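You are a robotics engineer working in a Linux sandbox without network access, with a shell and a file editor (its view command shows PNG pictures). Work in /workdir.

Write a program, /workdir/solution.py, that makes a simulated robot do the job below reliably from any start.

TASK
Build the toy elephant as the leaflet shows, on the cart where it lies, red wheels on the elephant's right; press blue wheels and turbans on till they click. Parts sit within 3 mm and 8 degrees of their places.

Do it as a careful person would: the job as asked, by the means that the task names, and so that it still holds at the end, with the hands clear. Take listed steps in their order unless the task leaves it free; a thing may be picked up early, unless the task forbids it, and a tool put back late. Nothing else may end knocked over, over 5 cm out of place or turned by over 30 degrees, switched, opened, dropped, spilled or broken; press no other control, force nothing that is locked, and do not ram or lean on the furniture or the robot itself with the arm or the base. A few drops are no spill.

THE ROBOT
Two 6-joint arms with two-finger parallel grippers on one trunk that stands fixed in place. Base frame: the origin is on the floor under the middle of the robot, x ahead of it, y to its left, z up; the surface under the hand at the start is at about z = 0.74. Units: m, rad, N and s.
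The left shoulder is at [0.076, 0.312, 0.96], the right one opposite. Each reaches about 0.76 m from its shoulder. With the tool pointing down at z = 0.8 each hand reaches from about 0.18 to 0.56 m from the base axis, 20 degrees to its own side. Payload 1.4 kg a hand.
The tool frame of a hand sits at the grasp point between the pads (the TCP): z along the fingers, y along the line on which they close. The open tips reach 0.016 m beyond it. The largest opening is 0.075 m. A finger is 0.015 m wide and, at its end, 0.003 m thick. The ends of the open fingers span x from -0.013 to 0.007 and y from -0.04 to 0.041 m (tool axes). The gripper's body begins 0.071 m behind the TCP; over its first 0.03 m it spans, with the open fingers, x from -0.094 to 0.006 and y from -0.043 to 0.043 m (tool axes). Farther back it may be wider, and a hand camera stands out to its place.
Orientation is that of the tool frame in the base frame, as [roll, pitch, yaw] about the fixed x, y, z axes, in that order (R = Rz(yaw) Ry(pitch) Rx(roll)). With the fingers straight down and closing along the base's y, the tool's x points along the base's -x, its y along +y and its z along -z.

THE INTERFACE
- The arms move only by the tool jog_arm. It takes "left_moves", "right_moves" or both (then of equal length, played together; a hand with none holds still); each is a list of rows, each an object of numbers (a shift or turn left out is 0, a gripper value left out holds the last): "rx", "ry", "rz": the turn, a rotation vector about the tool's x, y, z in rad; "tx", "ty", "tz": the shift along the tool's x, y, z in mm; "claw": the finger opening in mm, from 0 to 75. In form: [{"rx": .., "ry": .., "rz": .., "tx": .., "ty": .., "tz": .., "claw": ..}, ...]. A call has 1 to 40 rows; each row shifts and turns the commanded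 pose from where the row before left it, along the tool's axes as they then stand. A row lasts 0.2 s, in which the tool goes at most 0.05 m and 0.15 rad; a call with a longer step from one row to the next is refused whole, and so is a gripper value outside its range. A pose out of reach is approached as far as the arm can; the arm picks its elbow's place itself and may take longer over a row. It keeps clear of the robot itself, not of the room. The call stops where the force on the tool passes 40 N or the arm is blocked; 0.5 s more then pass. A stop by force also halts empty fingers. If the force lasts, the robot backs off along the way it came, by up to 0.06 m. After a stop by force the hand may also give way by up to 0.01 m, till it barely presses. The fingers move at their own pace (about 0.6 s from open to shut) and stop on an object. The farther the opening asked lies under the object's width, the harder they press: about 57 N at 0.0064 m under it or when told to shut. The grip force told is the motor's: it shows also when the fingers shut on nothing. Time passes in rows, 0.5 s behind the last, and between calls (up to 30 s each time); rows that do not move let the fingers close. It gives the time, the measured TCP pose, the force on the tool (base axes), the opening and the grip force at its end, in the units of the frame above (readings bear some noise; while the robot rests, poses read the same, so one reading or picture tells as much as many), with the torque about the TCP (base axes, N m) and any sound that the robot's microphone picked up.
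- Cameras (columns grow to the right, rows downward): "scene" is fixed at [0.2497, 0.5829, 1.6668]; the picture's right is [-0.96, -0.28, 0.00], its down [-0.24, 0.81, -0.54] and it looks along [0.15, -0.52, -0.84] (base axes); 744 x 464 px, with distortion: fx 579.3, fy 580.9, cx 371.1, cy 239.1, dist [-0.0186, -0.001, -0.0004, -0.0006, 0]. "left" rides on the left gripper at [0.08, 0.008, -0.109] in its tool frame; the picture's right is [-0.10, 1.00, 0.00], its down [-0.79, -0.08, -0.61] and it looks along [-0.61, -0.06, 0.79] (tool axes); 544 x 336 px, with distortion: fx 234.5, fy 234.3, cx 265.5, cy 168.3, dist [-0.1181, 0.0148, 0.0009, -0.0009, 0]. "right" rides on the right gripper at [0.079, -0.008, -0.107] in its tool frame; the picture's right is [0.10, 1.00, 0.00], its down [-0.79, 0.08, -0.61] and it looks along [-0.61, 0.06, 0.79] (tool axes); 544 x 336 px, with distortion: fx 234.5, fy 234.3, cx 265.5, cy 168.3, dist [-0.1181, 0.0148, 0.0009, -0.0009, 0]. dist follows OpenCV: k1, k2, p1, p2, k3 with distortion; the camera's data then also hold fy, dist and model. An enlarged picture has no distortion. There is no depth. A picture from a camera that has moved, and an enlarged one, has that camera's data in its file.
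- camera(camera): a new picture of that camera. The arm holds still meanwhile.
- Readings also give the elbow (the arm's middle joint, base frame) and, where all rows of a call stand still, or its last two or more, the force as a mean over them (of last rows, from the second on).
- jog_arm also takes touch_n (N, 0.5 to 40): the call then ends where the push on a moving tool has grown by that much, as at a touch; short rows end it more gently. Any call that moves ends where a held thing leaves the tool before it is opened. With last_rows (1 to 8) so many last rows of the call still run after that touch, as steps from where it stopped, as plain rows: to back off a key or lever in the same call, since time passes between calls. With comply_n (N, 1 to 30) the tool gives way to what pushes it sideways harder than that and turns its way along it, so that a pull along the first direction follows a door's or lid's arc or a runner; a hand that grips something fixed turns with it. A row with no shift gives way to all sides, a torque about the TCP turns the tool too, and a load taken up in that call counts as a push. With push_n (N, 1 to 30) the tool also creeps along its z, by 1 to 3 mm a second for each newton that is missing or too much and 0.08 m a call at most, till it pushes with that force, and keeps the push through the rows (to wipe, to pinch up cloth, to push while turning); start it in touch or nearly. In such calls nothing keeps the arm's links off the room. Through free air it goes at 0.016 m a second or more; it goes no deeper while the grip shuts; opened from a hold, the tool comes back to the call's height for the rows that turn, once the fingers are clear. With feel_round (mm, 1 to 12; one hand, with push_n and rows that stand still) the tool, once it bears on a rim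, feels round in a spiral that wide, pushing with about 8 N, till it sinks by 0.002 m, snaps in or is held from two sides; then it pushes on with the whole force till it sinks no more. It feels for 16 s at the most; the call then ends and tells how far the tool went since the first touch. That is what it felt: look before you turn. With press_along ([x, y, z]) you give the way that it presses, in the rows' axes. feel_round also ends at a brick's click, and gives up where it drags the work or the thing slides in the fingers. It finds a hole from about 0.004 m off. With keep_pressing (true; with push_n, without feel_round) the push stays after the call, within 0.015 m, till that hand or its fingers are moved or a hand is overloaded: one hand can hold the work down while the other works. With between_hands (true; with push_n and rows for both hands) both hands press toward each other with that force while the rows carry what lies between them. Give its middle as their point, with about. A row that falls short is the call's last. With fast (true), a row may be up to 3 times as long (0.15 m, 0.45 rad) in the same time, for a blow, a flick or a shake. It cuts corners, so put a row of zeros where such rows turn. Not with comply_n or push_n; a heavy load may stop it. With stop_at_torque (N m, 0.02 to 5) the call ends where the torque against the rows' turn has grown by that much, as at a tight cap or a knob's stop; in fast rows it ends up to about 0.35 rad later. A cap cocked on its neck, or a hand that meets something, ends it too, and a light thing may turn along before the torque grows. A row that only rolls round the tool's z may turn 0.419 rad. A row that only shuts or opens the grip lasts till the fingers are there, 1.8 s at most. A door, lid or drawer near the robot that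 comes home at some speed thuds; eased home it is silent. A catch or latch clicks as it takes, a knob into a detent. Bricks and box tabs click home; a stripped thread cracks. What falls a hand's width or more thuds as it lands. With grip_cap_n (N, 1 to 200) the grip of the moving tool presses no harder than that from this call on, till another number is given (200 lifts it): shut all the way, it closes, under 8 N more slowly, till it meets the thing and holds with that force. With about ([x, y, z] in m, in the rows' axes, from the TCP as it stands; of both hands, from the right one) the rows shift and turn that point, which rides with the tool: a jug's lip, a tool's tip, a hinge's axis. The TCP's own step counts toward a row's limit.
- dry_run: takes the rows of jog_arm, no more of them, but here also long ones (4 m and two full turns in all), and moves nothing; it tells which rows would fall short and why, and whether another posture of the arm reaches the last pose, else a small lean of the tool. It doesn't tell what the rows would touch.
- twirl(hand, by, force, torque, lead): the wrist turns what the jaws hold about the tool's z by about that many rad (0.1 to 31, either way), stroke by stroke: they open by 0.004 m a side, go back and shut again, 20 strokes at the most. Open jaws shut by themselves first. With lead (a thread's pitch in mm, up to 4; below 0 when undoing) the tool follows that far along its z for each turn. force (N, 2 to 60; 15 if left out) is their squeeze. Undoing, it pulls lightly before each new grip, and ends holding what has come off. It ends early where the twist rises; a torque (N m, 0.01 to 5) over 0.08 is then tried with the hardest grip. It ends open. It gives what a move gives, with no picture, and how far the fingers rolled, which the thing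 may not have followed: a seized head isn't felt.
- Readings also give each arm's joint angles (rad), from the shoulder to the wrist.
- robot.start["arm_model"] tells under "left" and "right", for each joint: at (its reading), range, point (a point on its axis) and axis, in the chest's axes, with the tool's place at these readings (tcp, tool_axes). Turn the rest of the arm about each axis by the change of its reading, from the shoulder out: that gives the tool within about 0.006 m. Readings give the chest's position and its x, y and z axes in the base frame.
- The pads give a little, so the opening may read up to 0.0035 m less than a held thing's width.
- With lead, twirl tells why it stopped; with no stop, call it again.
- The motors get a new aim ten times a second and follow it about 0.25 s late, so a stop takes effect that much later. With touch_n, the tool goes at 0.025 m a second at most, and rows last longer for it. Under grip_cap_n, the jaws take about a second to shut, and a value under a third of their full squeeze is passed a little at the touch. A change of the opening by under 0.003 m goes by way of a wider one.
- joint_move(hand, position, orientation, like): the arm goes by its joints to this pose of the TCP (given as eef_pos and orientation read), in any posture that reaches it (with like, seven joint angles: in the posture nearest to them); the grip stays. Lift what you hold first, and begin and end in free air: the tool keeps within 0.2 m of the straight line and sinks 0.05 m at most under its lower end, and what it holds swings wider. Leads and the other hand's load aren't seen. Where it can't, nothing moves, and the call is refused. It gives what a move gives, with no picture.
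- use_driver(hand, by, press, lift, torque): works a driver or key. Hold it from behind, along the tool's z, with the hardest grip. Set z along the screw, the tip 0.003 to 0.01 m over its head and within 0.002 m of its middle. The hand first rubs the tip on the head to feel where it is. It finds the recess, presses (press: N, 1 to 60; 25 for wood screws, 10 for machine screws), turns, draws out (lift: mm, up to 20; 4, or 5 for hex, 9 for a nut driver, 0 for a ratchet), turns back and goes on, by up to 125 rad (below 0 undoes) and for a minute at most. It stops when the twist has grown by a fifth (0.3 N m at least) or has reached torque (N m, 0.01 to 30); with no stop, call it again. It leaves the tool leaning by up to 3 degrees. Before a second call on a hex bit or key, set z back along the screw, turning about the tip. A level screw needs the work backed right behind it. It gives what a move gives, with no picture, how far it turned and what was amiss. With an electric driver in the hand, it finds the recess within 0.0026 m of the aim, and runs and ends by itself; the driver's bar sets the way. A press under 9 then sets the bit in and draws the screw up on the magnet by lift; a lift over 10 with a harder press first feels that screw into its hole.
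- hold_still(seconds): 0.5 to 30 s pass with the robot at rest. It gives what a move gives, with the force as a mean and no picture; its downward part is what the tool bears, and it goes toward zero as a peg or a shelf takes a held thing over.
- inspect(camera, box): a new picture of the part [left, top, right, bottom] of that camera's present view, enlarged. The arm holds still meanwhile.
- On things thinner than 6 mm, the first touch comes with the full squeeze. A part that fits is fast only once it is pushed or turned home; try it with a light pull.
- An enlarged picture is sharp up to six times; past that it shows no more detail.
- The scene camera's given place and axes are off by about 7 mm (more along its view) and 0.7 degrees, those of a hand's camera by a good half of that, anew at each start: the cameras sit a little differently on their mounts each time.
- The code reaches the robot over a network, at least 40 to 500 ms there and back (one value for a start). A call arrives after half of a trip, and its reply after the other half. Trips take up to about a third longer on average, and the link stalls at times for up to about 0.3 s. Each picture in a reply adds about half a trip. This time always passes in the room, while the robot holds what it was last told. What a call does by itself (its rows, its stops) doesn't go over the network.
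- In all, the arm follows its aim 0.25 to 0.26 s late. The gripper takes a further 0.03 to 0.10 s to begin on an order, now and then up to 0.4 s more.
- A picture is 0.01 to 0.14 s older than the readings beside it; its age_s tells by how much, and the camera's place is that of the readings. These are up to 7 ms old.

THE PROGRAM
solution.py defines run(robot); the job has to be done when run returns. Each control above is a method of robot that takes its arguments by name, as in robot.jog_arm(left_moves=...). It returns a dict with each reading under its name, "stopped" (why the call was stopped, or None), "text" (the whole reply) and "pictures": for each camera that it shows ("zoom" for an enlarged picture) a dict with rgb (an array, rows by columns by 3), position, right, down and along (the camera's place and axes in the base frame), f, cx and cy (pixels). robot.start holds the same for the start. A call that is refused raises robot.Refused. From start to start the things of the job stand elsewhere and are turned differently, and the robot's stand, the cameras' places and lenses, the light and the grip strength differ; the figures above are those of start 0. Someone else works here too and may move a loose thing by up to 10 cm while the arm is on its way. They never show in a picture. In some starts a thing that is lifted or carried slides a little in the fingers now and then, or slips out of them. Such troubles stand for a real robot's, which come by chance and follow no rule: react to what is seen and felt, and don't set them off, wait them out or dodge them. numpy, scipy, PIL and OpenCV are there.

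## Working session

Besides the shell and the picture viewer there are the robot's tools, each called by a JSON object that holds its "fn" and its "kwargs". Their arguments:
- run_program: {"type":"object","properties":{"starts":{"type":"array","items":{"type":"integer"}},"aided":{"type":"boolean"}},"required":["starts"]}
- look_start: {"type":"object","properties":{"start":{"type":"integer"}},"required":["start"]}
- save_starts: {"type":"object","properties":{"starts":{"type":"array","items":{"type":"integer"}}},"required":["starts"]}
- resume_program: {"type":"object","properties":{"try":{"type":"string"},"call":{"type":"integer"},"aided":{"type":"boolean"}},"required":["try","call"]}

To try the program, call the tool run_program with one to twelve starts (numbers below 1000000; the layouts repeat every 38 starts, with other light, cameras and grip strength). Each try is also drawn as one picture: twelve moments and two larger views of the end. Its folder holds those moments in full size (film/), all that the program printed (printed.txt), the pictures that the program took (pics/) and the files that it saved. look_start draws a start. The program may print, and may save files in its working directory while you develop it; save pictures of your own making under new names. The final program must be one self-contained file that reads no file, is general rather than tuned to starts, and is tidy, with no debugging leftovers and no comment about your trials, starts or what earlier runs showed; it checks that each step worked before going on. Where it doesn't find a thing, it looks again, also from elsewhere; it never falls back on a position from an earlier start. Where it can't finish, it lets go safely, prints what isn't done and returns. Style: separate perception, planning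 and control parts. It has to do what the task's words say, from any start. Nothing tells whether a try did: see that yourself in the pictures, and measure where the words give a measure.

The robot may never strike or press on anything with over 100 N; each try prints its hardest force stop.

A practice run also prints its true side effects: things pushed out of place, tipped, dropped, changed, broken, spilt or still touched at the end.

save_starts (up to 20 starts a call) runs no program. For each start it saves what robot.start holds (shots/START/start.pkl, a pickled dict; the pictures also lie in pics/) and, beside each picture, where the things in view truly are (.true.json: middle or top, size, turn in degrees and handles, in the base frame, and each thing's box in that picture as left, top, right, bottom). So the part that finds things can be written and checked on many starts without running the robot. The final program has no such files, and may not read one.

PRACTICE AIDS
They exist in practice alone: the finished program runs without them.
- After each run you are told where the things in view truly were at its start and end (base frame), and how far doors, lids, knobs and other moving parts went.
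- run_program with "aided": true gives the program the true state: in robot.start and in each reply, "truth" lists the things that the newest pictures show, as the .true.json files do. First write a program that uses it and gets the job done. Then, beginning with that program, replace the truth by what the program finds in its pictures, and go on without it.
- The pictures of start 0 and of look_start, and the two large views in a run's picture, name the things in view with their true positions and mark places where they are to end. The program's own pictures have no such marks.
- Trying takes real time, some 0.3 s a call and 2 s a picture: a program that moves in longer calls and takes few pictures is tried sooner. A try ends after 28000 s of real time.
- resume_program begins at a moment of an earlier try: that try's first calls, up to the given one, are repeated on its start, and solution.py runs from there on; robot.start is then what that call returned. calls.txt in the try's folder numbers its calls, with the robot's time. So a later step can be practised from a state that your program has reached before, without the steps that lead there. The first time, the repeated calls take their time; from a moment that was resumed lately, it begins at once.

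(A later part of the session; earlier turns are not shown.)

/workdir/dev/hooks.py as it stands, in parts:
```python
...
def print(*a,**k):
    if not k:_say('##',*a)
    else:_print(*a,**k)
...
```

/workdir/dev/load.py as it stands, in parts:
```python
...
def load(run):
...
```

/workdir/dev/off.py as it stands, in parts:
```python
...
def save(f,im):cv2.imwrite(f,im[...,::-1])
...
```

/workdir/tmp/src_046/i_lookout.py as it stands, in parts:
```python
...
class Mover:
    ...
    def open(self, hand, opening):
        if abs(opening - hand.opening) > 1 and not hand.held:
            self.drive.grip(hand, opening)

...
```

{"fn": "run_program", "kwargs": {"starts": [1002,1007,1011,1016,1019,1021,1025,1029,1033,1037,1046,1051]}}

```text
start 1002: the program ran to its end; ended at 1230 s after 815 calls; force stops 0; side effects: none; picture: runs/046_start1002/film.png
truly, at the start (base frame, m): red wheel with axle middle [0.418, 0.28, 0.768], turned -69.0 degrees; red wheel with axle middle [0.498, 0.28, 0.768], turned -69.0 degrees; wooden elephant middle [0.633, 0.398, 0.791], turned 147.0 degrees; elephant ears middle [0.633, -0.107, 0.77], turned -90.0 degrees; red saddle middle [0.329, 0.147, 0.76], turned -90.0 degrees; yellow seat middle [0.342, 0.318, 0.751], turned -109.0 degrees; toy parasol middle [0.621, -0.257, 0.775], turned -160.0 degrees; blue rider middle [0.396, 0.173, 0.764], turned -152.0 degrees; green guard middle [0.345, 0.0, 0.762], turned -143.0 degrees; blue rider middle [0.357, -0.138, 0.764], turned 132.0 degrees; green guard middle [0.593, 0.019, 0.762], turned 160.0 degrees; blue wheel middle [0.418, -0.07, 0.768], turned 180.0 degrees; blue wheel middle [0.498, -0.07, 0.768], turned 180.0 degrees; orange turban middle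 [0.509, -0.149, 0.748], turned -116.0 degrees; orange turban middle [0.367, -0.278, 0.748], turned -50.0 degrees; red roof tier middle [0.448, -0.355, 0.748], turned -94.0 degrees
truly, at the end (base frame, m): red wheel with axle middle [0.453, 0.078, 0.767], turned 0.0 degrees; red wheel with axle middle [0.613, 0.078, 0.767], turned 0.0 degrees; wooden elephant middle [0.511, 0.079, 0.839], turned 180.0 degrees; elephant ears middle [0.483, 0.079, 0.866], turned -91.0 degrees; red saddle middle [0.537, 0.079, 0.862], turned 0.0 degrees; yellow seat middle [0.537, 0.079, 0.893], turned 180.0 degrees; toy parasol middle [0.537, 0.079, 0.943], turned 179.0 degrees; blue rider middle [0.56, 0.078, 0.916], turned -112.0 degrees; green guard middle [0.646, 0.078, 0.805], turned -130.0 degrees; blue rider middle [0.514, 0.079, 0.916], turned -169.0 degrees; green guard middle [0.42, 0.08, 0.805], turned 150.0 degrees; blue wheel middle [0.453, 0.04, 0.767], turned 0.0 degrees; orange turban middle [0.514, 0.079, 0.942], turned -47.0 degrees; orange turban middle [0.56, 0.078, 0.942], turned -15.0 degrees; gilt spire middle [0.373, -0.48, 0.76], turned -90.0 degrees; green altar block middle [0.383, -0.62, 0.753], turned -86.0 degrees
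The elephant is built.

start 1007: the program ran to its end; ended at 1325 s after 831 calls; force stops 0; side effects: none; picture: runs/046_start1007/film.png
truly, at the start (base frame, m): red wheel with axle middle [0.318, 0.28, 0.768], turned -69.0 degrees; red wheel with axle middle [0.398, 0.28, 0.768], turned -69.0 degrees; wooden elephant middle [0.578, 0.238, 0.791], turned -73.0 degrees; elephant ears middle [0.533, -0.107, 0.77], turned -90.0 degrees; red saddle middle [0.232, 0.337, 0.76], turned 75.0 degrees; yellow seat middle [0.496, 0.214, 0.751], turned 71.0 degrees; toy parasol middle [0.511, -0.286, 0.776], turned 42.0 degrees; blue rider middle [0.25, -0.201, 0.764], turned 161.0 degrees; green guard middle [0.65, -0.203, 0.762], turned 43.0 degrees; blue rider middle [0.57, -0.096, 0.764], turned -47.0 degrees; green guard middle [0.38, -0.178, 0.762], turned -49.0 degrees; blue wheel middle [0.318, -0.07, 0.768], turned 180.0 degrees; blue wheel middle [0.398, -0.07, 0.768], turned 180.0 degrees; orange turban middle [0.254, -0.266, 0.748], turned 12.0 degrees; orange turban middle [0.366, 0.015, 0.748], turned -93.0 degrees; pine toy cart middle [0.433, 0.08, 0.776], turned 180.0 degrees
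truly, at the end (base frame, m): red wheel with axle middle [0.512, 0.079, 0.767], turned 1.0 degrees; red wheel with axle middle [0.352, 0.078, 0.767], turned -179.0 degrees; wooden elephant middle [0.411, 0.079, 0.839], turned -179.0 degrees; elephant ears middle [0.383, 0.079, 0.866], turned -89.0 degrees; red saddle middle [0.436, 0.079, 0.862], turned 1.0 degrees; yellow seat middle [0.436, 0.08, 0.893], turned -179.0 degrees; toy parasol middle [0.436, 0.08, 0.943], turned -69.0 degrees; blue rider middle [0.458, 0.08, 0.916], turned -167.0 degrees; green guard middle [0.32, 0.079, 0.805], turned 98.0 degrees; blue rider middle [0.414, 0.08, 0.916], turned 3.0 degrees; green guard middle [0.545, 0.081, 0.805], turned -59.0 degrees; blue wheel middle [0.353, 0.04, 0.767], turned -180.0 degrees; blue wheel middle [0.513, 0.041, 0.767], turned 0.0 degrees; orange turban middle [0.414, 0.08, 0.942], turned 142.0 degrees; orange turban middle [0.458, 0.08, 0.942], turned 94.0 degrees; gilt spire middle [0.273, -0.48, 0.76], turned -90.0 degrees
The elephant is built.

start 1011: the program ran to its end; ended at 1515 s after 911 calls; force stops 0; side effects: none; picture: runs/046_start1011/film.png
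truly, at the start (base frame, m): red wheel with axle middle [0.418, 0.33, 0.768], turned -69.0 degrees; red wheel with axle middle [0.498, 0.33, 0.768], turned -69.0 degrees; wooden elephant middle [0.593, 0.289, 0.791], turned -80.0 degrees; elephant ears middle [0.633, -0.057, 0.77], turned -90.0 degrees; red saddle middle [0.698, 0.373, 0.76], turned -59.0 degrees; yellow seat middle [0.55, 0.436, 0.751], turned -33.0 degrees; toy parasol middle [0.546, -0.135, 0.776], turned -5.0 degrees; blue rider middle [0.338, -0.263, 0.764], turned 160.0 degrees; green guard middle [0.42, 0.222, 0.762], turned -180.0 degrees; blue rider middle [0.406, -0.108, 0.764], turned 146.0 degrees; green guard middle [0.562, -0.026, 0.762], turned -2.0 degrees; blue wheel middle [0.418, -0.02, 0.768], turned 180.0 degrees; blue wheel middle [0.498, -0.02, 0.768], turned 180.0 degrees; orange turban middle [0.462, 0.057, 0.748], turned 140.0 degrees; orange turban middle [0.358, -0.173, 0.748], turned 164.0 degrees; jar middle [0.463, 0.605, 0.756], turned -90.0 degrees
truly, at the end (base frame, m): red wheel with axle middle [0.453, 0.129, 0.767], turned 0.0 degrees; red wheel with axle middle [0.612, 0.13, 0.767], turned 0.0 degrees; wooden elephant middle [0.511, 0.13, 0.839], turned 180.0 degrees; elephant ears middle [0.483, 0.13, 0.866], turned 90.0 degrees; red saddle middle [0.536, 0.13, 0.862], turned 179.0 degrees; yellow seat middle [0.536, 0.13, 0.893], turned -1.0 degrees; toy parasol middle [0.536, 0.13, 0.943], turned 165.0 degrees; blue rider middle [0.514, 0.13, 0.916], turned -121.0 degrees; green guard middle [0.42, 0.13, 0.805], turned -4.0 degrees; blue rider middle [0.559, 0.13, 0.916], turned 119.0 degrees; green guard middle [0.646, 0.13, 0.805], turned -44.0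 degrees; blue wheel middle [0.612, 0.092, 0.767], turned 0.0 degrees; blue wheel middle [0.453, 0.091, 0.767], turned 0.0 degrees; orange turban middle [0.514, 0.13, 0.942], turned -175.0 degrees; orange turban middle [0.559, 0.13, 0.942], turned -122.0 degrees; gilt spire middle [0.373, -0.43, 0.76], turned -90.0 degrees
Setback at the ears: stopped in row 4 (right hand): the held thing left the tool; the commanded pose is now the measured one
The elephant is built.

start 1016: the program ran to its end; ended at 1409 s after 845 calls; force stops 0; side effects: none; picture: runs/046_start1016/film.png
truly, at the start (base frame, m): red wheel with axle middle [0.318, 0.28, 0.768], turned -69.0 degrees; red wheel with axle middle [0.398, 0.28, 0.768], turned -69.0 degrees; wooden elephant middle [0.533, 0.182, 0.791], turned 158.0 degrees; elephant ears middle [0.533, -0.107, 0.77], turned -90.0 degrees; red saddle middle [0.24, 0.309, 0.76], turned 173.0 degrees; yellow seat middle [0.236, 0.198, 0.751], turned 118.0 degrees; toy parasol middle [0.531, -0.002, 0.776], turned -89.0 degrees; blue rider middle [0.317, -0.263, 0.764], turned 4.0 degrees; green guard middle [0.611, -0.098, 0.762], turned 26.0 degrees; blue rider middle [0.337, -0.158, 0.764], turned 74.0 degrees; green guard middle [0.245, 0.035, 0.762], turned -45.0 degrees; blue wheel middle [0.318, -0.07, 0.768], turned 180.0 degrees; blue wheel middle [0.398, -0.07, 0.768], turned 180.0 degrees; orange turban middle [0.41, -0.195, 0.748], turned 131.0 degrees; orange turban middle [0.269, -0.145, 0.748], turned 38.0 degrees; pine toy cart middle [0.433, 0.08, 0.776], turned 180.0 degrees
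truly, at the end (base frame, m): red wheel with axle middle [0.513, 0.079, 0.767], turned 0.0 degrees; red wheel with axle middle [0.353, 0.079, 0.767], turned 0.0 degrees; wooden elephant middle [0.411, 0.081, 0.839], turned 179.0 degrees; elephant ears middle [0.382, 0.081, 0.866], turned -91.0 degrees; red saddle middle [0.436, 0.08, 0.862], turned 179.0 degrees; yellow seat middle [0.436, 0.081, 0.893], turned 179.0 degrees; toy parasol middle [0.436, 0.081, 0.943], turned -47.0 degrees; blue rider middle [0.414, 0.081, 0.916], turned -42.0 degrees; green guard middle [0.32, 0.081, 0.805], turned 23.0 degrees; blue rider middle [0.459, 0.08, 0.916], turned 103.0 degrees; green guard middle [0.546, 0.079, 0.805], turned 53.0 degrees; blue wheel middle [0.352, 0.041, 0.767], turned 0.0 degrees; orange turban middle [0.414, 0.081, 0.942], turned 113.0 degrees; orange turban middle [0.459, 0.08, 0.942], turned 86.0 degrees; gilt spire middle [0.273, -0.48, 0.76], turned -90.0 degrees; green altar block middle [0.283, -0.62, 0.753], turned -86.0 degrees
Setback at the parasol: it doesn't sit in its place
The elephant is built.

start 1019: the program ran to its end; ended at 1094 s after 745 calls; force stops 0; side effects: none; picture: runs/046_start1019/film.png
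truly, at the start (base frame, m): red wheel with axle middle [0.418, 0.23, 0.768], turned -69.0 degrees; red wheel with axle middle [0.498, 0.23, 0.768], turned -69.0 degrees; wooden elephant middle [0.618, 0.282, 0.791], turned -90.0 degrees; elephant ears middle [0.633, -0.157, 0.77], turned -90.0 degrees; red saddle middle [0.344, 0.17, 0.76], turned -149.0 degrees; yellow seat middle [0.451, 0.348, 0.751], turned -71.0 degrees; toy parasol middle [0.574, -0.197, 0.776], turned -167.0 degrees; blue rider middle [0.356, 0.024, 0.764], turned -69.0 degrees; green guard middle [0.361, 0.072, 0.762], turned 45.0 degrees; blue rider middle [0.38, -0.271, 0.764], turned 17.0 degrees; green guard middle [0.689, -0.039, 0.762], turned -159.0 degrees; blue wheel middle [0.418, -0.12, 0.768], turned 180.0 degrees; blue wheel middle [0.498, -0.12, 0.768], turned 180.0 degrees; orange turban middle [0.406, 0.108, 0.748], turned -26.0 degrees; orange turban middle [0.459, -0.322, 0.748], turned -167.0 degrees; jar middle [0.463, 0.505, 0.756], turned -90.0 degrees
truly, at the end (base frame, m): red wheel with axle middle [0.453, 0.029, 0.767], turned 0.0 degrees; red wheel with axle middle [0.613, 0.028, 0.767], turned -1.0 degrees; wooden elephant middle [0.512, 0.03, 0.839], turned 180.0 degrees; elephant ears middle [0.484, 0.03, 0.866], turned -90.0 degrees; red saddle middle [0.537, 0.03, 0.862], turned -180.0 degrees; yellow seat middle [0.538, 0.03, 0.893], turned -1.0 degrees; toy parasol middle [0.538, 0.03, 0.943], turned 166.0 degrees; blue rider middle [0.56, 0.029, 0.916], turned -37.0 degrees; green guard middle [0.647, 0.029, 0.805], turned 75.0 degrees; blue rider middle [0.515, 0.03, 0.916], turned 129.0 degrees; green guard middle [0.421, 0.031, 0.805], turned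 -149.0 degrees; blue wheel middle [0.613, -0.01, 0.767], turned -1.0 degrees; blue wheel middle [0.453, -0.009, 0.767], turned 0.0 degrees; orange turban middle [0.56, 0.029, 0.942], turned 54.0 degrees; orange turban middle [0.515, 0.03, 0.942], turned -149.0 degrees; gilt spire middle [0.373, -0.53, 0.76], turned -90.0 degrees
The elephant is built.

start 1021: the program ran to its end; ended at 1255 s after 801 calls; force stops 0; side effects: none; picture: runs/046_start1021/film.png
truly, at the start (base frame, m): red wheel with axle middle [0.318, 0.28, 0.768], turned -69.0 degrees; red wheel with axle middle [0.398, 0.28, 0.768], turned -69.0 degrees; wooden elephant middle [0.538, 0.275, 0.791], turned 130.0 degrees; elephant ears middle [0.533, -0.107, 0.77], turned -90.0 degrees; red saddle middle [0.489, 0.398, 0.76], turned -104.0 degrees; yellow seat middle [0.642, 0.406, 0.751], turned 29.0 degrees; toy parasol middle [0.518, -0.293, 0.776], turned -106.0 degrees; blue rider middle [0.417, -0.266, 0.764], turned -171.0 degrees; green guard middle [0.46, -0.145, 0.762], turned 164.0 degrees; blue rider middle [0.407, -0.152, 0.764], turned -57.0 degrees; green guard middle [0.626, -0.047, 0.762], turned 132.0 degrees; blue wheel middle [0.318, -0.07, 0.768], turned 180.0 degrees; blue wheel middle [0.398, -0.07, 0.768], turned 180.0 degrees; orange turban middle [0.585, -0.13, 0.748], turned 58.0 degrees; orange turban middle [0.389, -0.01, 0.748], turned 101.0 degrees; pine toy cart middle [0.433, 0.08, 0.776], turned 180.0 degrees
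truly, at the end (base frame, m): red wheel with axle middle [0.352, 0.079, 0.767], turned 0.0 degrees; red wheel with axle middle [0.512, 0.078, 0.767], turned 0.0 degrees; wooden elephant middle [0.41, 0.08, 0.839], turned 180.0 degrees; elephant ears middle [0.382, 0.079, 0.866], turned -90.0 degrees; red saddle middle [0.436, 0.08, 0.862], turned 179.0 degrees; yellow seat middle [0.435, 0.079, 0.893], turned 0.0 degrees; toy parasol middle [0.435, 0.079, 0.943], turned -179.0 degrees; blue rider middle [0.413, 0.079, 0.916], turned 173.0 degrees; green guard middle [0.545, 0.079, 0.805], turned 134.0 degrees; blue rider middle [0.458, 0.079, 0.916], turned -101.0 degrees; green guard middle [0.32, 0.08, 0.805], turned 169.0 degrees; blue wheel middle [0.352, 0.041, 0.767], turned 0.0 degrees; blue wheel middle [0.512, 0.04, 0.767], turned 0.0 degrees; orange turban middle [0.458, 0.079, 0.942], turned 34.0 degrees; orange turban middle [0.413, 0.079, 0.942], turned -31.0 degrees; gilt spire middle [0.273, -0.48, 0.76], turned -90.0 degrees
Setback at the parasol: it doesn't sit in its place
The elephant is built.

start 1025: the program ran to its end; ended at 1648 s after 829 calls; force stops 0; side effects: none; picture: runs/046_start1025/film.png
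truly, at the start (base frame, m): red wheel with axle middle [0.318, 0.33, 0.768], turned -69.0 degrees; red wheel with axle middle [0.398, 0.33, 0.768], turned -69.0 degrees; wooden elephant middle [0.484, 0.293, 0.791], turned -111.0 degrees; elephant ears middle [0.533, -0.057, 0.77], turned -90.0 degrees; red saddle middle [0.482, 0.435, 0.76], turned 81.0 degrees; yellow seat middle [0.241, 0.249, 0.751], turned 39.0 degrees; toy parasol middle [0.418, -0.146, 0.776], turned 2.0 degrees; blue rider middle [0.37, -0.104, 0.764], turned -113.0 degrees; green guard middle [0.604, -0.093, 0.762], turned -155.0 degrees; blue rider middle [0.249, -0.023, 0.764], turned -103.0 degrees; green guard middle [0.262, 0.109, 0.762], turned -37.0 degrees; blue wheel middle [0.318, -0.02, 0.768], turned -180.0 degrees; blue wheel middle [0.398, -0.02, 0.768], turned -180.0 degrees; orange turban middle [0.314, 0.207, 0.748], turned -178.0 degrees; orange turban middle [0.382, 0.041, 0.748], turned 21.0 degrees; pine toy cart middle [0.433, 0.13, 0.776], turned -180.0 degrees
truly, at the end (base frame, m): red wheel with axle middle [0.352, 0.128, 0.767], turned -180.0 degrees; red wheel with axle middle [0.512, 0.129, 0.767], turned 0.0 degrees; wooden elephant middle [0.411, 0.13, 0.839], turned -180.0 degrees; elephant ears middle [0.383, 0.129, 0.866], turned -90.0 degrees; red saddle middle [0.437, 0.13, 0.862], turned 0.0 degrees; yellow seat middle [0.436, 0.13, 0.893], turned 5.0 degrees; toy parasol middle [0.436, 0.13, 0.943], turned -175.0 degrees; blue rider middle [0.458, 0.131, 0.916], turned 121.0 degrees; green guard middle [0.319, 0.129, 0.805], turned -100.0 degrees; blue rider middle [0.414, 0.128, 0.916], turned -167.0 degrees; green guard middle [0.545,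 0.13, 0.805], turned 161.0 degrees; blue wheel middle [0.353, 0.09, 0.767], turned 0.0 degrees; blue wheel middle [0.512, 0.091, 0.767], turned 0.0 degrees; orange turban middle [0.414, 0.128, 0.942], turned -177.0 degrees; orange turban middle [0.458, 0.131, 0.942], turned 125.0 degrees; gilt spire middle [0.273, -0.43, 0.76], turned -90.0 degrees
Setback at the parasol: it doesn't sit in its place
The elephant is built.

start 1029: the program ran to its end; ended at 1333 s after 850 calls; force stops 0; side effects: none; picture: runs/046_start1029/film.png
truly, at the start (base frame, m): red wheel with axle middle [0.318, 0.28, 0.768], turned -69.0 degrees; red wheel with axle middle [0.398, 0.28, 0.768], turned -69.0 degrees; wooden elephant middle [0.579, 0.307, 0.791], turned 36.0 degrees; elephant ears middle [0.533, -0.107, 0.77], turned -90.0 degrees; red saddle middle [0.321, 0.153, 0.76], turned 172.0 degrees; yellow seat middle [0.238, 0.128, 0.751], turned -126.0 degrees; toy parasol middle [0.263, -0.341, 0.776], turned 24.0 degrees; blue rider middle [0.339, -0.239, 0.764], turned -98.0 degrees; green guard middle [0.598, -0.015, 0.762], turned -172.0 degrees; blue rider middle [0.261, -0.059, 0.764], turned 69.0 degrees; green guard middle [0.446, -0.234, 0.762], turned 52.0 degrees; blue wheel middle [0.318, -0.07, 0.768], turned 180.0 degrees; blue wheel middle [0.398, -0.07, 0.768], turned 180.0 degrees; orange turban middle [0.275, -0.206, 0.748], turned 147.0 degrees; orange turban middle [0.471, -0.282, 0.748], turned -34.0 degrees; pine toy cart middle [0.433, 0.08, 0.776], turned 180.0 degrees
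truly, at the end (base frame, m): red wheel with axle middle [0.512, 0.079, 0.767], turned 0.0 degrees; red wheel with axle middle [0.352, 0.079, 0.767], turned -180.0 degrees; wooden elephant middle [0.411, 0.08, 0.839], turned 180.0 degrees; elephant ears middle [0.382, 0.079, 0.866], turned -90.0 degrees; red saddle middle [0.436, 0.08, 0.862], turned 179.0 degrees; yellow seat middle [0.436, 0.079, 0.893], turned -1.0 degrees; toy parasol middle [0.436, 0.079, 0.943], turned 9.0 degrees; blue rider middle [0.413, 0.08, 0.916], turned -52.0 degrees; green guard middle [0.546, 0.08, 0.805], turned -101.0 degrees; blue rider middle [0.459, 0.078, 0.916], turned -122.0 degrees; green guard middle [0.32, 0.08, 0.805], turned -56.0 degrees; blue wheel middle [0.353, 0.041, 0.767], turned 0.0 degrees; blue wheel middle [0.512, 0.041, 0.767], turned 0.0 degrees; orange turban middle [0.459, 0.079, 0.942], turned -134.0 degrees; orange turban middle [0.413, 0.08, 0.942], turned -26.0 degrees; jar middle [0.363, 0.555, 0.756], turned -90.0 degrees
The elephant is built.

start 1033: the program ran to its end; ended at 1556 s after 928 calls; force stops 0; side effects: none; picture: runs/046_start1033/film.png
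truly, at the start (base frame, m): red wheel with axle middle [0.368, 0.18, 0.768], turned -69.0 degrees; red wheel with axle middle [0.448, 0.18, 0.768], turned -69.0 degrees; wooden elephant middle [0.663, 0.221, 0.791], turned 6.0 degrees; elephant ears middle [0.583, -0.207, 0.77], turned -90.0 degrees; red saddle middle [0.342, 0.068, 0.76], turned -123.0 degrees; yellow seat middle [0.321, 0.287, 0.751], turned 16.0 degrees; toy parasol middle [0.342, -0.312, 0.776], turned 20.0 degrees; blue rider middle [0.29, -0.078, 0.764], turned -37.0 degrees; green guard middle [0.537, -0.153, 0.762], turned 175.0 degrees; blue rider middle [0.506, -0.275, 0.764], turned -139.0 degrees; green guard middle [0.533, -0.215, 0.762], turned 159.0 degrees; blue wheel middle [0.368, -0.17, 0.768], turned 180.0 degrees; blue wheel middle [0.448, -0.17, 0.768], turned 180.0 degrees; orange turban middle [0.56, -0.09, 0.748], turned 121.0 degrees; orange turban middle [0.342, -0.388, 0.748], turned 2.0 degrees; pine toy cart middle [0.483, -0.02, 0.776], turned 180.0 degrees
truly, at the end (base frame, m): red wheel with axle middle [0.402, -0.021, 0.767], turned 180.0 degrees; red wheel with axle middle [0.563, -0.022, 0.767], turned -1.0 degrees; wooden elephant middle [0.461, -0.02, 0.839], turned 179.0 degrees; elephant ears middle [0.433, -0.019, 0.866], turned -91.0 degrees; red saddle middle [0.487, -0.021, 0.862], turned 180.0 degrees; yellow seat middle [0.487, -0.02, 0.893], turned 0.0 degrees; toy parasol middle [0.487, -0.021, 0.943], turned 178.0 degrees; blue rider middle [0.465, -0.02, 0.916], turned 31.0 degrees; green guard middle [0.596, -0.021, 0.805], turned -144.0 degrees; blue rider middle [0.51, -0.02, 0.916], turned -131.0 degrees; green guard middle [0.37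, -0.02, 0.805], turned 19.0 degrees; blue wheel middle [0.402, -0.059, 0.767], turned 0.0 degrees; blue wheel middle [0.562, -0.06, 0.767], turned -1.0 degrees; orange turban middle [0.51, -0.02, 0.942], turned 71.0 degrees; orange turban middle [0.465, -0.02, 0.942], turned -18.0 degrees; red parcel middle [0.373, 0.565, 0.757], turned -93.0 degrees
Setback at the elephant: the elephant has slipped
The elephant is built.

start 1037: the program ran to its end; ended at 1722 s after 1025 calls; force stops 0; side effects: none; picture: runs/046_start1037/film.png
truly, at the start (base frame, m): red wheel with axle middle [0.318, 0.28, 0.768], turned -69.0 degrees; red wheel with axle middle [0.398, 0.28, 0.768], turned -69.0 degrees; wooden elephant middle [0.587, 0.361, 0.791], turned 167.0 degrees; elephant ears middle [0.533, -0.107, 0.77], turned -90.0 degrees; red saddle middle [0.465, 0.348, 0.76], turned -86.0 degrees; yellow seat middle [0.264, 0.167, 0.751], turned -87.0 degrees; toy parasol middle [0.344, -0.184, 0.776], turned 180.0 degrees; blue rider middle [0.369, 0.006, 0.764], turned 0.0 degrees; green guard middle [0.392, -0.277, 0.762], turned -56.0 degrees; blue rider middle [0.624, -0.14, 0.764], turned -155.0 degrees; green guard middle [0.486, -0.007, 0.762], turned 6.0 degrees; blue wheel middle [0.318, -0.07, 0.768], turned 180.0 degrees; blue wheel middle [0.398, -0.07, 0.768], turned 180.0 degrees; orange turban middle [0.656, -0.237, 0.748], turned -49.0 degrees; orange turban middle [0.237, -0.2, 0.748], turned -177.0 degrees; pine toy cart middle [0.433, 0.08, 0.776], turned 180.0 degrees
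truly, at the end (base frame, m): red wheel with axle middle [0.512, 0.078, 0.767], turned -1.0 degrees; red wheel with axle middle [0.352, 0.079, 0.767], turned 0.0 degrees; wooden elephant middle [0.411, 0.081, 0.839], turned 179.0 degrees; elephant ears middle [0.382, 0.08, 0.866], turned -91.0 degrees; red saddle middle [0.436, 0.081, 0.862], turned 179.0 degrees; yellow seat middle [0.436, 0.081, 0.893], turned -1.0 degrees; toy parasol middle [0.436, 0.081, 0.943], turned 71.0 degrees; blue rider middle [0.458, 0.081, 0.916], turned -91.0 degrees; green guard middle [0.319, 0.081, 0.805], turned -8.0 degrees; blue rider middle [0.413, 0.081, 0.916], turned -123.0 degrees; green guard middle [0.545, 0.078, 0.805], turned 112.0 degrees; blue wheel middle [0.512, 0.04, 0.767], turned -1.0 degrees; blue wheel middle [0.352, 0.041, 0.767], turned 0.0 degrees; orange turban middle [0.413, 0.081, 0.942], turned -30.0 degrees; orange turban middle [0.458, 0.081, 0.942], turned 3.0 degrees; gilt spire middle [0.273, -0.48, 0.76], turned -90.0 degrees
Setback at the parasol: it doesn't sit in its place
Setback at the parasol: it doesn't sit in its place
Setback at the parasol: it doesn't sit in its place
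The elephant is built.

start 1046: the program ran to its end; ended at 1612 s after 820 calls; force stops 0; side effects: none; picture: runs/046_start1046/film.png
truly, at the start (base frame, m): red wheel with axle middle [0.318, 0.18, 0.768], turned -69.0 degrees; red wheel with axle middle [0.398, 0.18, 0.768], turned -69.0 degrees; wooden elephant middle [0.512, 0.142, 0.791], turned -99.0 degrees; elephant ears middle [0.533, -0.207, 0.77], turned -90.0 degrees; red saddle middle [0.313, 0.317, 0.76], turned -156.0 degrees; yellow seat middle [0.416, 0.076, 0.751], turned -39.0 degrees; toy parasol middle [0.666, -0.3, 0.776], turned -121.0 degrees; blue rider middle [0.423, -0.092, 0.764], turned -34.0 degrees; green guard middle [0.41, -0.359, 0.762], turned -81.0 degrees; blue rider middle [0.517, -0.126, 0.764], turned -72.0 degrees; green guard middle [0.317, -0.26, 0.762], turned 167.0 degrees; blue wheel middle [0.318, -0.17, 0.768], turned 180.0 degrees; blue wheel middle [0.398, -0.17, 0.768], turned 180.0 degrees; orange turban middle [0.258, -0.201, 0.748], turned 157.0 degrees; orange turban middle [0.374, -0.272, 0.748], turned 145.0 degrees; pine toy cart middle [0.433, -0.02, 0.776], turned 180.0 degrees
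truly, at the end (base frame, m): red wheel with axle middle [0.352, -0.021, 0.767], turned 0.0 degrees; red wheel with axle middle [0.513, -0.022, 0.767], turned 0.0 degrees; wooden elephant middle [0.411, -0.02, 0.839], turned 180.0 degrees; elephant ears middle [0.383, -0.02, 0.866], turned -90.0 degrees; red saddle middle [0.436, -0.02, 0.862], turned 180.0 degrees; yellow seat middle [0.436, -0.019, 0.893], turned 0.0 degrees; toy parasol middle [0.437, -0.019, 0.943], turned -165.0 degrees; blue rider middle [0.414, -0.019, 0.916], turned -99.0 degrees; green guard middle [0.545, -0.02, 0.805], turned -70.0 degrees; blue rider middle [0.459, -0.019, 0.916], turned -68.0 degrees; green guard middle [0.319, -0.02, 0.805], turned 37.0 degrees; blue wheel middle [0.513, -0.06, 0.767], turned 0.0 degrees; blue wheel middle [0.352, -0.059, 0.767], turned 0.0 degrees; orange turban middle [0.414, -0.019, 0.942], turned -22.0 degrees; red parcel middle [0.323, 0.565, 0.757], turned -93.0 degrees; jar middle [0.363, 0.455, 0.756], turned -90.0 degrees
Setback at the rear axle: stopped in row 10 (left hand): the held thing left the tool; the commanded pose is now the measured one
The elephant is built.

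start 1051: the program ran to its end; ended at 1259 s after 821 calls; force stops 0; side effects: none; picture: runs/046_start1051/film.png
truly, at the start (base frame, m): red wheel with axle middle [0.418, 0.33, 0.768], turned -69.0 degrees; red wheel with axle middle [0.498, 0.33, 0.768], turned -69.0 degrees; wooden elephant middle [0.649, 0.309, 0.791], turned -79.0 degrees; elephant ears middle [0.633, -0.057, 0.77], turned -90.0 degrees; red saddle middle [0.498, 0.223, 0.76], turned 69.0 degrees; yellow seat middle [0.37, 0.216, 0.751], turned 136.0 degrees; toy parasol middle [0.536, -0.202, 0.776], turned 42.0 degrees; blue rider middle [0.42, -0.202, 0.764], turned 51.0 degrees; green guard middle [0.335, -0.028, 0.762], turned -48.0 degrees; blue rider middle [0.438, -0.077, 0.764], turned 108.0 degrees; green guard middle [0.729, -0.102, 0.762], turned -53.0 degrees; blue wheel middle [0.418, -0.02, 0.768], turned -180.0 degrees; blue wheel middle [0.498, -0.02, 0.768], turned -180.0 degrees; orange turban middle [0.564, 0.027, 0.748], turned 148.0 degrees; orange turban middle [0.395, 0.054, 0.748], turned 170.0 degrees; gilt spire middle [0.373, -0.43, 0.76], turned -90.0 degrees
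truly, at the end (base frame, m): red wheel with axle middle [0.453, 0.129, 0.767], turned 0.0 degrees; red wheel with axle middle [0.613, 0.129, 0.767], turned 0.0 degrees; wooden elephant middle [0.512, 0.131, 0.839], turned 180.0 degrees; elephant ears middle [0.483, 0.131, 0.866], turned -91.0 degrees; red saddle middle [0.538, 0.13, 0.862], turned 0.0 degrees; yellow seat middle [0.538, 0.13, 0.893], turned 180.0 degrees; toy parasol middle [0.538, 0.13, 0.943], turned -165.0 degrees; blue rider middle [0.516, 0.13, 0.916], turned 120.0 degrees; green guard middle [0.646, 0.13, 0.805], turned -14.0 degrees; blue rider middle [0.56, 0.13, 0.916], turned 78.0 degrees; green guard middle [0.42, 0.131, 0.805], turned -25.0 degrees; blue wheel middle [0.453, 0.091, 0.767], turned 180.0 degrees; blue wheel middle [0.613, 0.091, 0.767], turned 0.0 degrees; orange turban middle [0.56, 0.13, 0.942], turned 138.0 degrees; orange turban middle [0.516, 0.13, 0.942], turned -145.0 degrees; gilt spire middle [0.373, -0.43, 0.76], turned -90.0 degrees
The elephant is built.
```

View /workdir/runs/046_start1046/film.png

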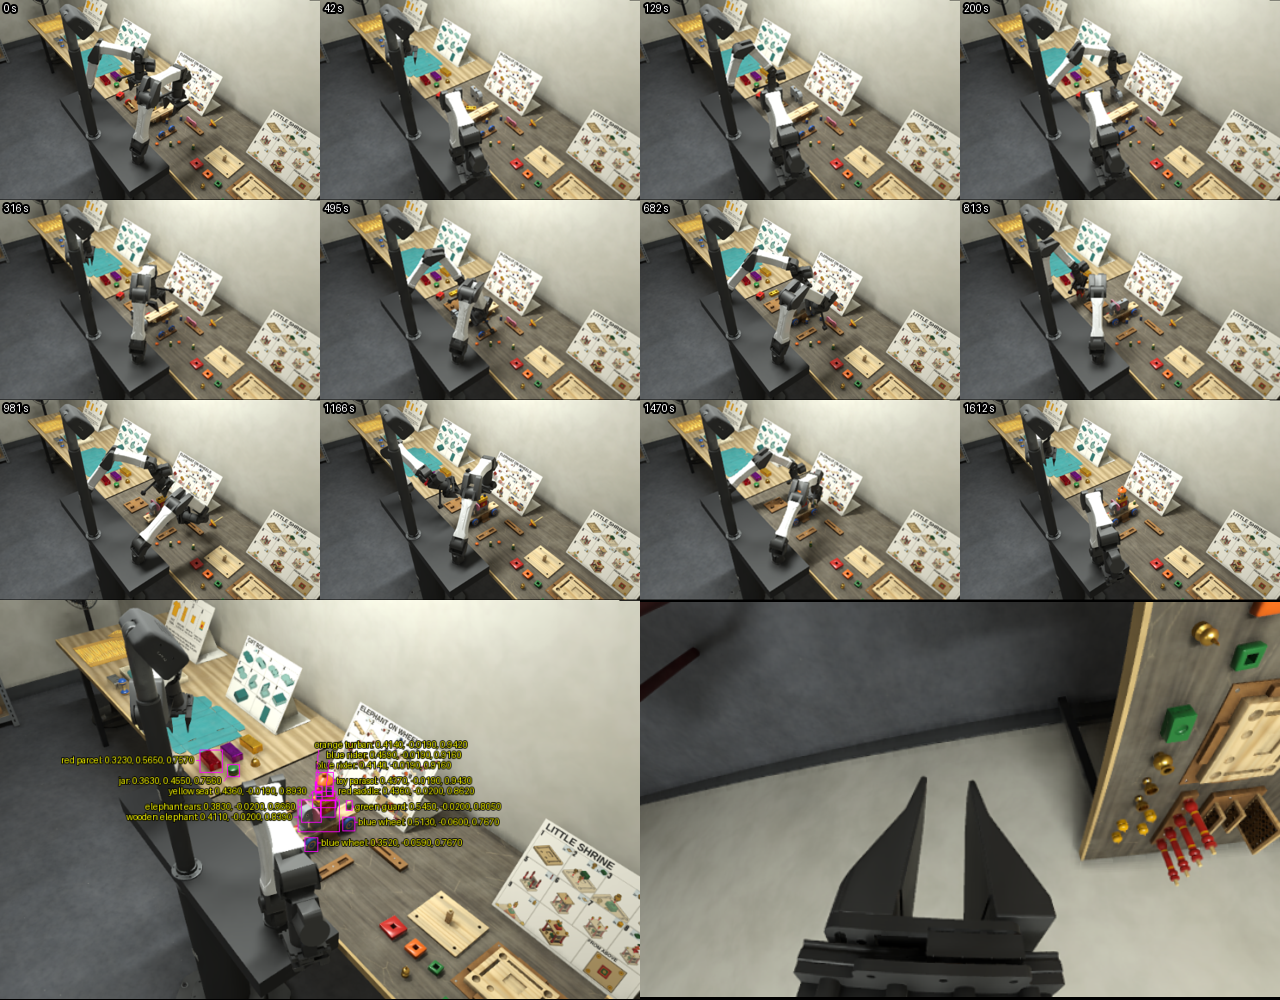

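```bash
cd /workdir
ls runs/046_start1046 runs/046_start1046/film; for s in 1002 1007 1011 1016 1019 1021 1025 1029 1033 1037 1046 1051; do echo $s $(grep -ci click runs/046_start$s/calls.txt) $(grep -ci thud runs/046_start$s/calls.txt); done; tail -5 runs/046_start1046/calls.txt | cut -c1-250
```

```text
runs/046_start1046:
calls.txt
film
film.png
pics
printed.txt
solution.py

runs/046_start1046/film:
00_0s.png
01_42s.png
02_129s.png
03_200s.png
04_316s.png
05_495s.png
06_682s.png
07_813s.png
08_981s.png
09_1166s.png
10_1470s.png
11_1612s.png
1002 0 0
1007 0 0
1011 0 0
1016 0 0
1019 0 0
1021 0 0
1025 0 0
1029 0 0
1033 0 0
1037 0 0
1046 0 0
1051 0 0
816 1598.8 s inspect
817 1599.3 s camera
818 1601.2 s jog_arm
819 1610.3 s jog_arm
820 1612.3 s jog_arm
```

```bash
cd /workdir && for s in 1046 1002 1016; do ls runs/046_start$s/pics | grep png | wc -l; ls runs/046_start$s/pics | grep png | tail -12 | tr '\n' ' '; echo; done; python - <<'E'
from PIL import Image
import glob
rows=[]
for s in (1046,1002,1016):
    fs=sorted(glob.glob(f'runs/046_start{s}/pics/*zoom*.png'))[-4:]
    print(fs)
    rows.append([Image.open(f).convert('RGB') for f in fs])
W=Image.new('RGB',(4*400,3*400))
for i,r in enumerate(rows):
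    for j,im in enumerate(r):
        im.thumbnail((400,400));W.paste(im,(j*400,i*400))
W.save('tmp/v.png')
E
```

```text
356
851_zoom.png 852_zoom.png 858_zoom.png 859_zoom.png 860_zoom.png 861_zoom.png 862_zoom.png 863_zoom.png 864_zoom.png 865_zoom.png 868_zoom.png 869_right.png 
364
848_zoom.png 849_zoom.png 850_zoom.png 856_zoom.png 857_zoom.png 858_zoom.png 859_zoom.png 860_zoom.png 861_zoom.png 862_zoom.png 863_zoom.png 864_zoom.png 
356
875_zoom.png 883_zoom.png 884_zoom.png 889_zoom.png 890_zoom.png 891_zoom.png 892_zoom.png 893_zoom.png 894_zoom.png 895_zoom.png 896_zoom.png 897_zoom.png 
['runs/046_start1046/pics/863_zoom.png', 'runs/046_start1046/pics/864_zoom.png', 'runs/046_start1046/pics/865_zoom.png', 'runs/046_start1046/pics/868_zoom.png']
['runs/046_start1002/pics/861_zoom.png', 'runs/046_start1002/pics/862_zoom.png', 'runs/046_start1002/pics/863_zoom.png', 'runs/046_start1002/pics/864_zoom.png']
['runs/046_start1016/pics/894_zoom.png', 'runs/046_start1016/pics/895_zoom.png', 'runs/046_start1016/pics/896_zoom.png', 'runs/046_start1016/pics/897_zoom.png']
```

View /workdir/tmp/v.png

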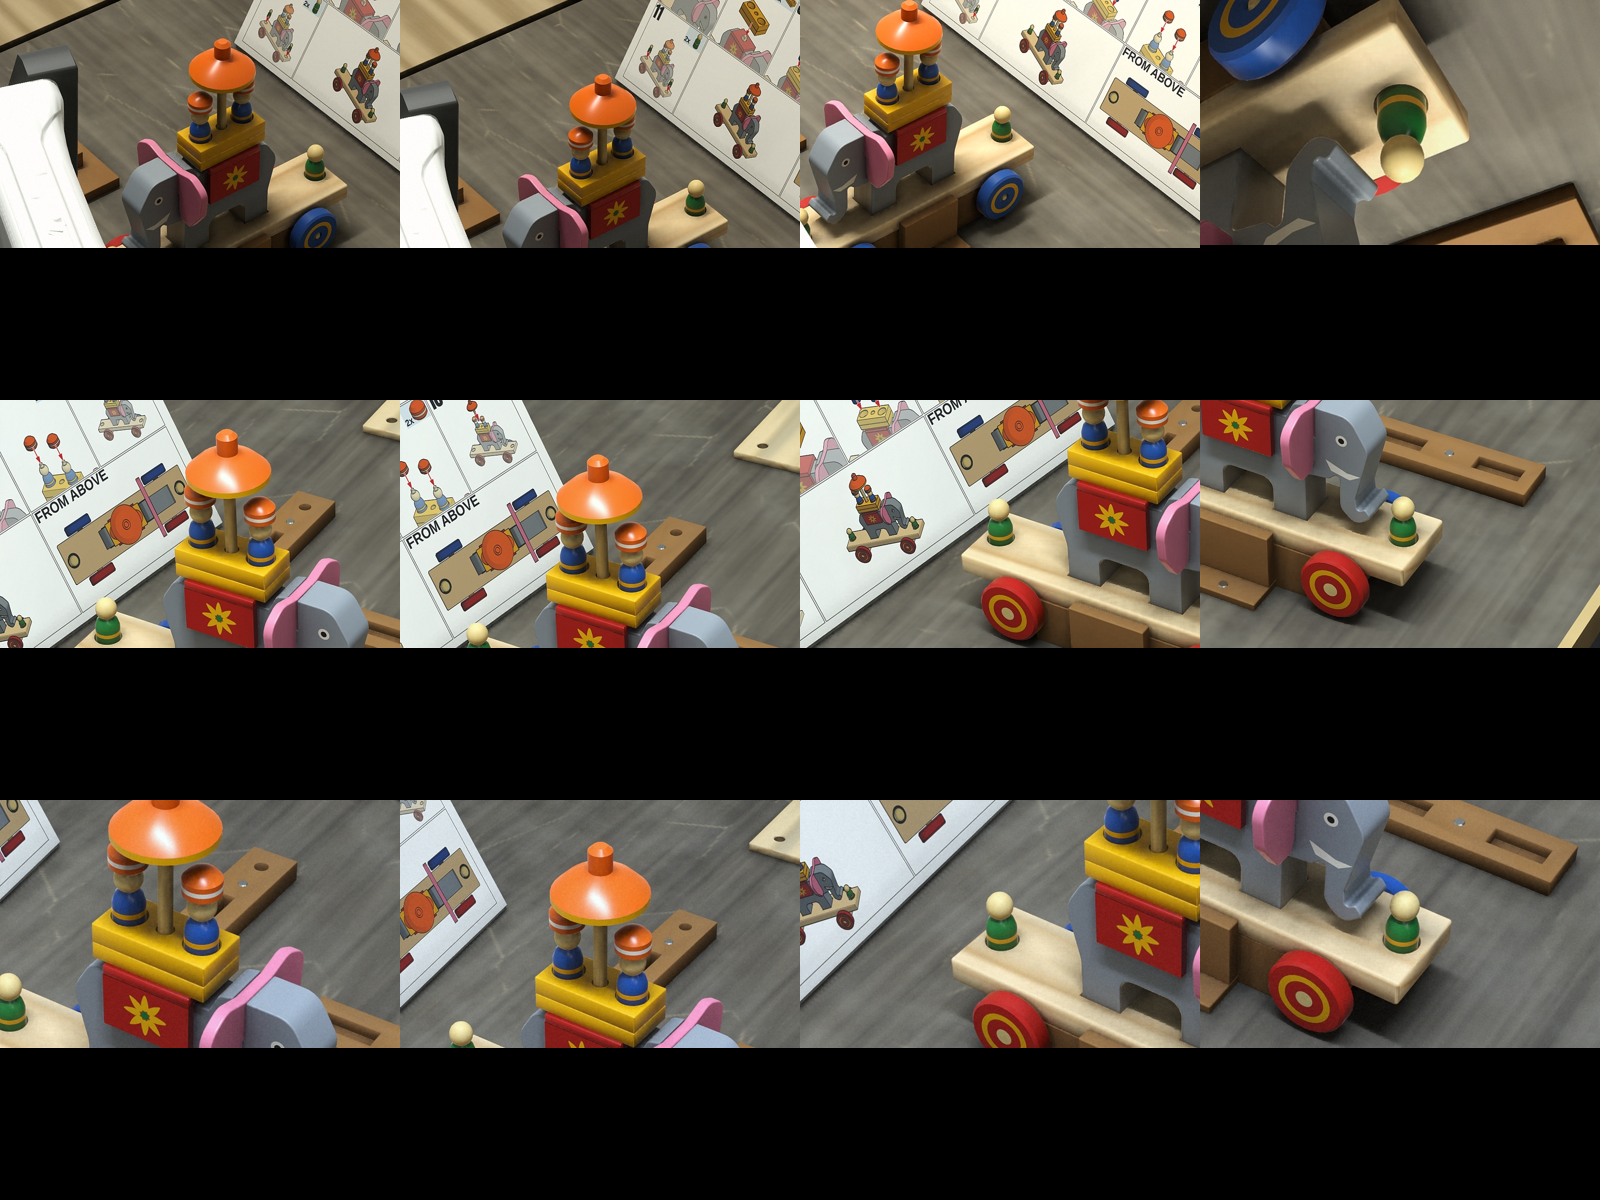

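```bash
cd /workdir && python - <<'E'
from PIL import Image
import glob,json,numpy as np
rows=[]
for s,p in ((1002,(0.613,0.04,0.767)),(1016,(0.513,0.04,0.767))):
    out=[]
    for f in sorted(glob.glob(f'runs/046_start{s}/pics/*.png'))[::-1]:
        try: j=json.load(open(f[:-4]+'.json'))
        except Exception: continue
        if 'position' not in j: continue
        c=np.array(j['position']);d=np.array(p)-c
        if c[1]>p[1]-0.03: continue
        z=d@j['along']
        if z<0.03: continue
        fx=j.get('f',j.get('fx'))
        u,v=fx*(d@j['right'])/z+j['cx'],fx*(d@j['down'])/z+j['cy']
        im=Image.open(f).convert('RGB')
        if 30<u<im.width-30 and 30<v<im.height-30:
            out.append(im);print(f,round(u),round(v))
        if len(out)==3:break
    rows.append(out)
W=Image.new('RGB',(3*500,2*320))
for i,r in enumerate(rows):
    for j,im in enumerate(r):
        im.thumbnail((500,320));W.paste(im,(j*500,i*320))
W.save('tmp/v.png')
E
cmp solution.py tmp/final_046.py && cmp solution.py runs/046_start1002/solution.py && echo same
```

```text
runs/046_start1002/pics/796_zoom.png 65 208
runs/046_start1002/pics/390_zoom.png 328 215
runs/046_start1002/pics/385_zoom.png 342 182
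runs/046_start1016/pics/852_right.png 202 297
runs/046_start1016/pics/636_right.png 242 195
runs/046_start1016/pics/548_right.png 131 193
same
```

View /workdir/tmp/v.png

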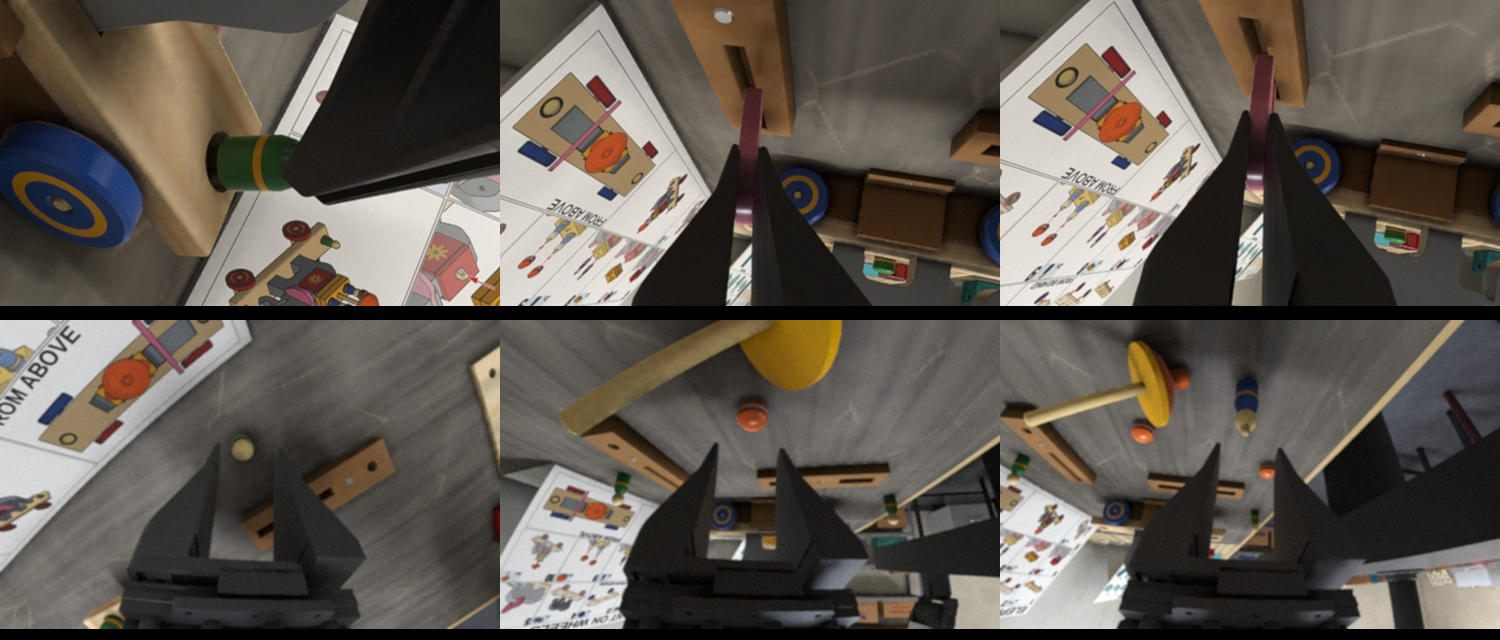

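```bash
cd /workdir && cat src/k_builder.py; cat runs/046_start1037/printed.txt
```

```text
# ======================================================================
# The job
# ======================================================================

MOST_SETBACKS, MOST_CARRIES = 8, 14
TROUBLE = (Setback, ArithmeticError, LookupError, ValueError)


class Builder:
    """Takes the leaflet's steps in order, and makes sure of each before the next."""

    def __init__(self, robot):
        self.world = World(robot)
        self.planner, self.drive = Planner(self.world), Drive(robot, self.world)
        self.mover = Mover(self.world, self.planner, self.drive)
        self.lookout = Lookout(self.world, self.planner, self.mover)
        self.fitter = Fitter(self.world, self.planner, self.drive, self.mover, self.lookout)
        self.setbacks, self.carries = Counter(), Counter()
        self.shunned = {site: [] for site in SITES}

    def misfit(self, site):
        """How far a site's part is from its place, as a share of what is allowed."""
        part = self.world.part_at(site)
        goal = part.kind.nearest(self.world.goal(site), part.pose)
        return max(norm(part.centre - apply(goal, part.kind.centre)) / 3, norm(gap(part.pose, goal)[3:]) / (8 * DEG))

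    def allowance(self, site):
        """The misfit that will do. At first it is well short of the limit, and leaves the parasol no room to lean."""
        if site.kind is PARASOL:
            return min(0.5 + 0.06 * self.setbacks[site], 1)
        return 1 if self.is_done(site) else min(0.75 + 0.08 * self.setbacks[site], 1)

    def is_done(self, site):
        part = self.world.part_at(site)
        return part is not None and part.approved

    def undone(self):
        return [site for site in SITES if not self.is_done(site)]

    def build(self):
        """Works till a review finds every part in its place."""
        surveyed = shaken = False
        while True:
            site = next(iter(self.undone()), None)
            try:
                if not surveyed:
                    self.lookout.survey()
                    surveyed = True
                if site and not shaken:
                    self.advance(site)
                    continue
                self.stand_back()
                self.review()
                shaken = False
                if not self.undone():
                    return self.stand_back()
            except TROUBLE as setback:
                print(f"Setback at the {site.name if site else 'review'}: {setback}")
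                self.setbacks[site] += 1
                if self.setbacks[site] > MOST_SETBACKS:
                    raise
                if site and not shaken and self.fitter.taken:
                    self.shunned[site].append(self.fitter.taken)
                shaken = True

    def stand_back(self):
        self.fitter.free_hands()
        for hand in self.world.hands.values():
            self.mover.park(hand)

    def give_up(self):
        for _ in range(3):
            with suppress(TROUBLE):
                return self.stand_back()
        for hand in self.world.hands.values():
            with suppress(TROUBLE):
                if hand.held:
                    self.fitter.abandon(hand)
                self.mover.park(hand)

    def review(self):
        """Looks whether the fitted parts still sit where they did. An axle with both its wheels can't get out."""
        captive = [site.base for site in SITES if site.kind is WHEEL and self.is_done(site) and self.is_done(site.base)]
        for site in SITES:
            if self.world.part_at(site) and not site.clicks and site not in captive:
                self.inspect(site)

    def inspect(self, site):
        """Looks at a fitted part, with what is on it, till it is seen in its place or thrice out of it."""
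        part = self.world.part_at(site)
        before, sightings = part.T, []
        allowed = self.allowance(site)
        for pictures in self.lookout.views(part):
            part.put(before, variances(*site.play), part.parent)
            if self.world.follow(part, pictures, (SLIGHTLY, DISPLACED)):
                sightings.append(part.T)
                if self.misfit(site) < (0.5 if len(sightings) == 1 else allowed) or len(sightings) == 3:
                    break
        if sightings:
            part.T = sightings[-1]
            part.approved = self.misfit(site) < allowed
        else:
            self.world.lose(part)

    def advance(self, site):
        """Makes the next carry or push that a site calls for."""
        world, fitter, part = self.world, self.fitter, self.world.part_at(site)
        self.carries[site] += 1
        fitter.taken = None
        if self.carries[site] > MOST_CARRIES:
            raise Setback("it takes too many carries")
        if part and site.kind is not AXLE:
            world.unfit(part)
        self.lookout.refresh()
        backing = self.planner.backing(site.base or site) if site.kind in (AXLE, WHEEL) else None
        if site.kind in (AXLE, WHEEL) and backing is None:
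            raise Setback("the axle is out of reach")
        if not world.part_at(site):
            self.carry(site, backing)
        if part := world.part_at(site):
            if site.kind is AXLE:
                fitter.back(backing, part)
            if backing:
                fitter.withdraw(backing.hand)
            self.inspect(site.base if site.clicks else site)
            if not self.is_done(site):
                raise Setback("it doesn't sit in its place")

    def carry(self, site, backing):
        transfer, fitter = self.planner.next_carry(site, backing, self.shunned[site]), self.fitter
        if transfer is None:
            return self.dislodge(site)
        fitter.take(transfer.part, transfer.take)
        stance = fitter.bring(transfer)
        if transfer.place.site is None:
            fitter.set_down(stance, transfer.place)
        elif site.kind is WHEEL:
            fitter.back(backing, self.world.part_at(site.base))
            fitter.insert(stance, site, backing)
        else:
            fitter.insert(stance, site)

    def dislodge(self, site):
        """Pushes a part out of a corner in which it can't be gripped, if possible one that the site calls for."""
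        for part in sorted(filter(self.world.lies_loose, self.world.spares()),
                           key=lambda part: part.kind is not site.kind):
            if stance := self.planner.shove(part):
                return self.fitter.shove(part, stance)
        raise Setback("no way to do it was found")


def run(robot):
    builder = Builder(robot)
    try:
        builder.build()
        print("The elephant is built.")
    except TROUBLE as setback:
        builder.give_up()
        print(f"Stopped, since {setback}. Not done: {', '.join(site.name for site in builder.undone())}.")
Setback at the parasol: it doesn't sit in its place
Setback at the parasol: it doesn't sit in its place
Setback at the parasol: it doesn't sit in its place
The elephant is built.
```

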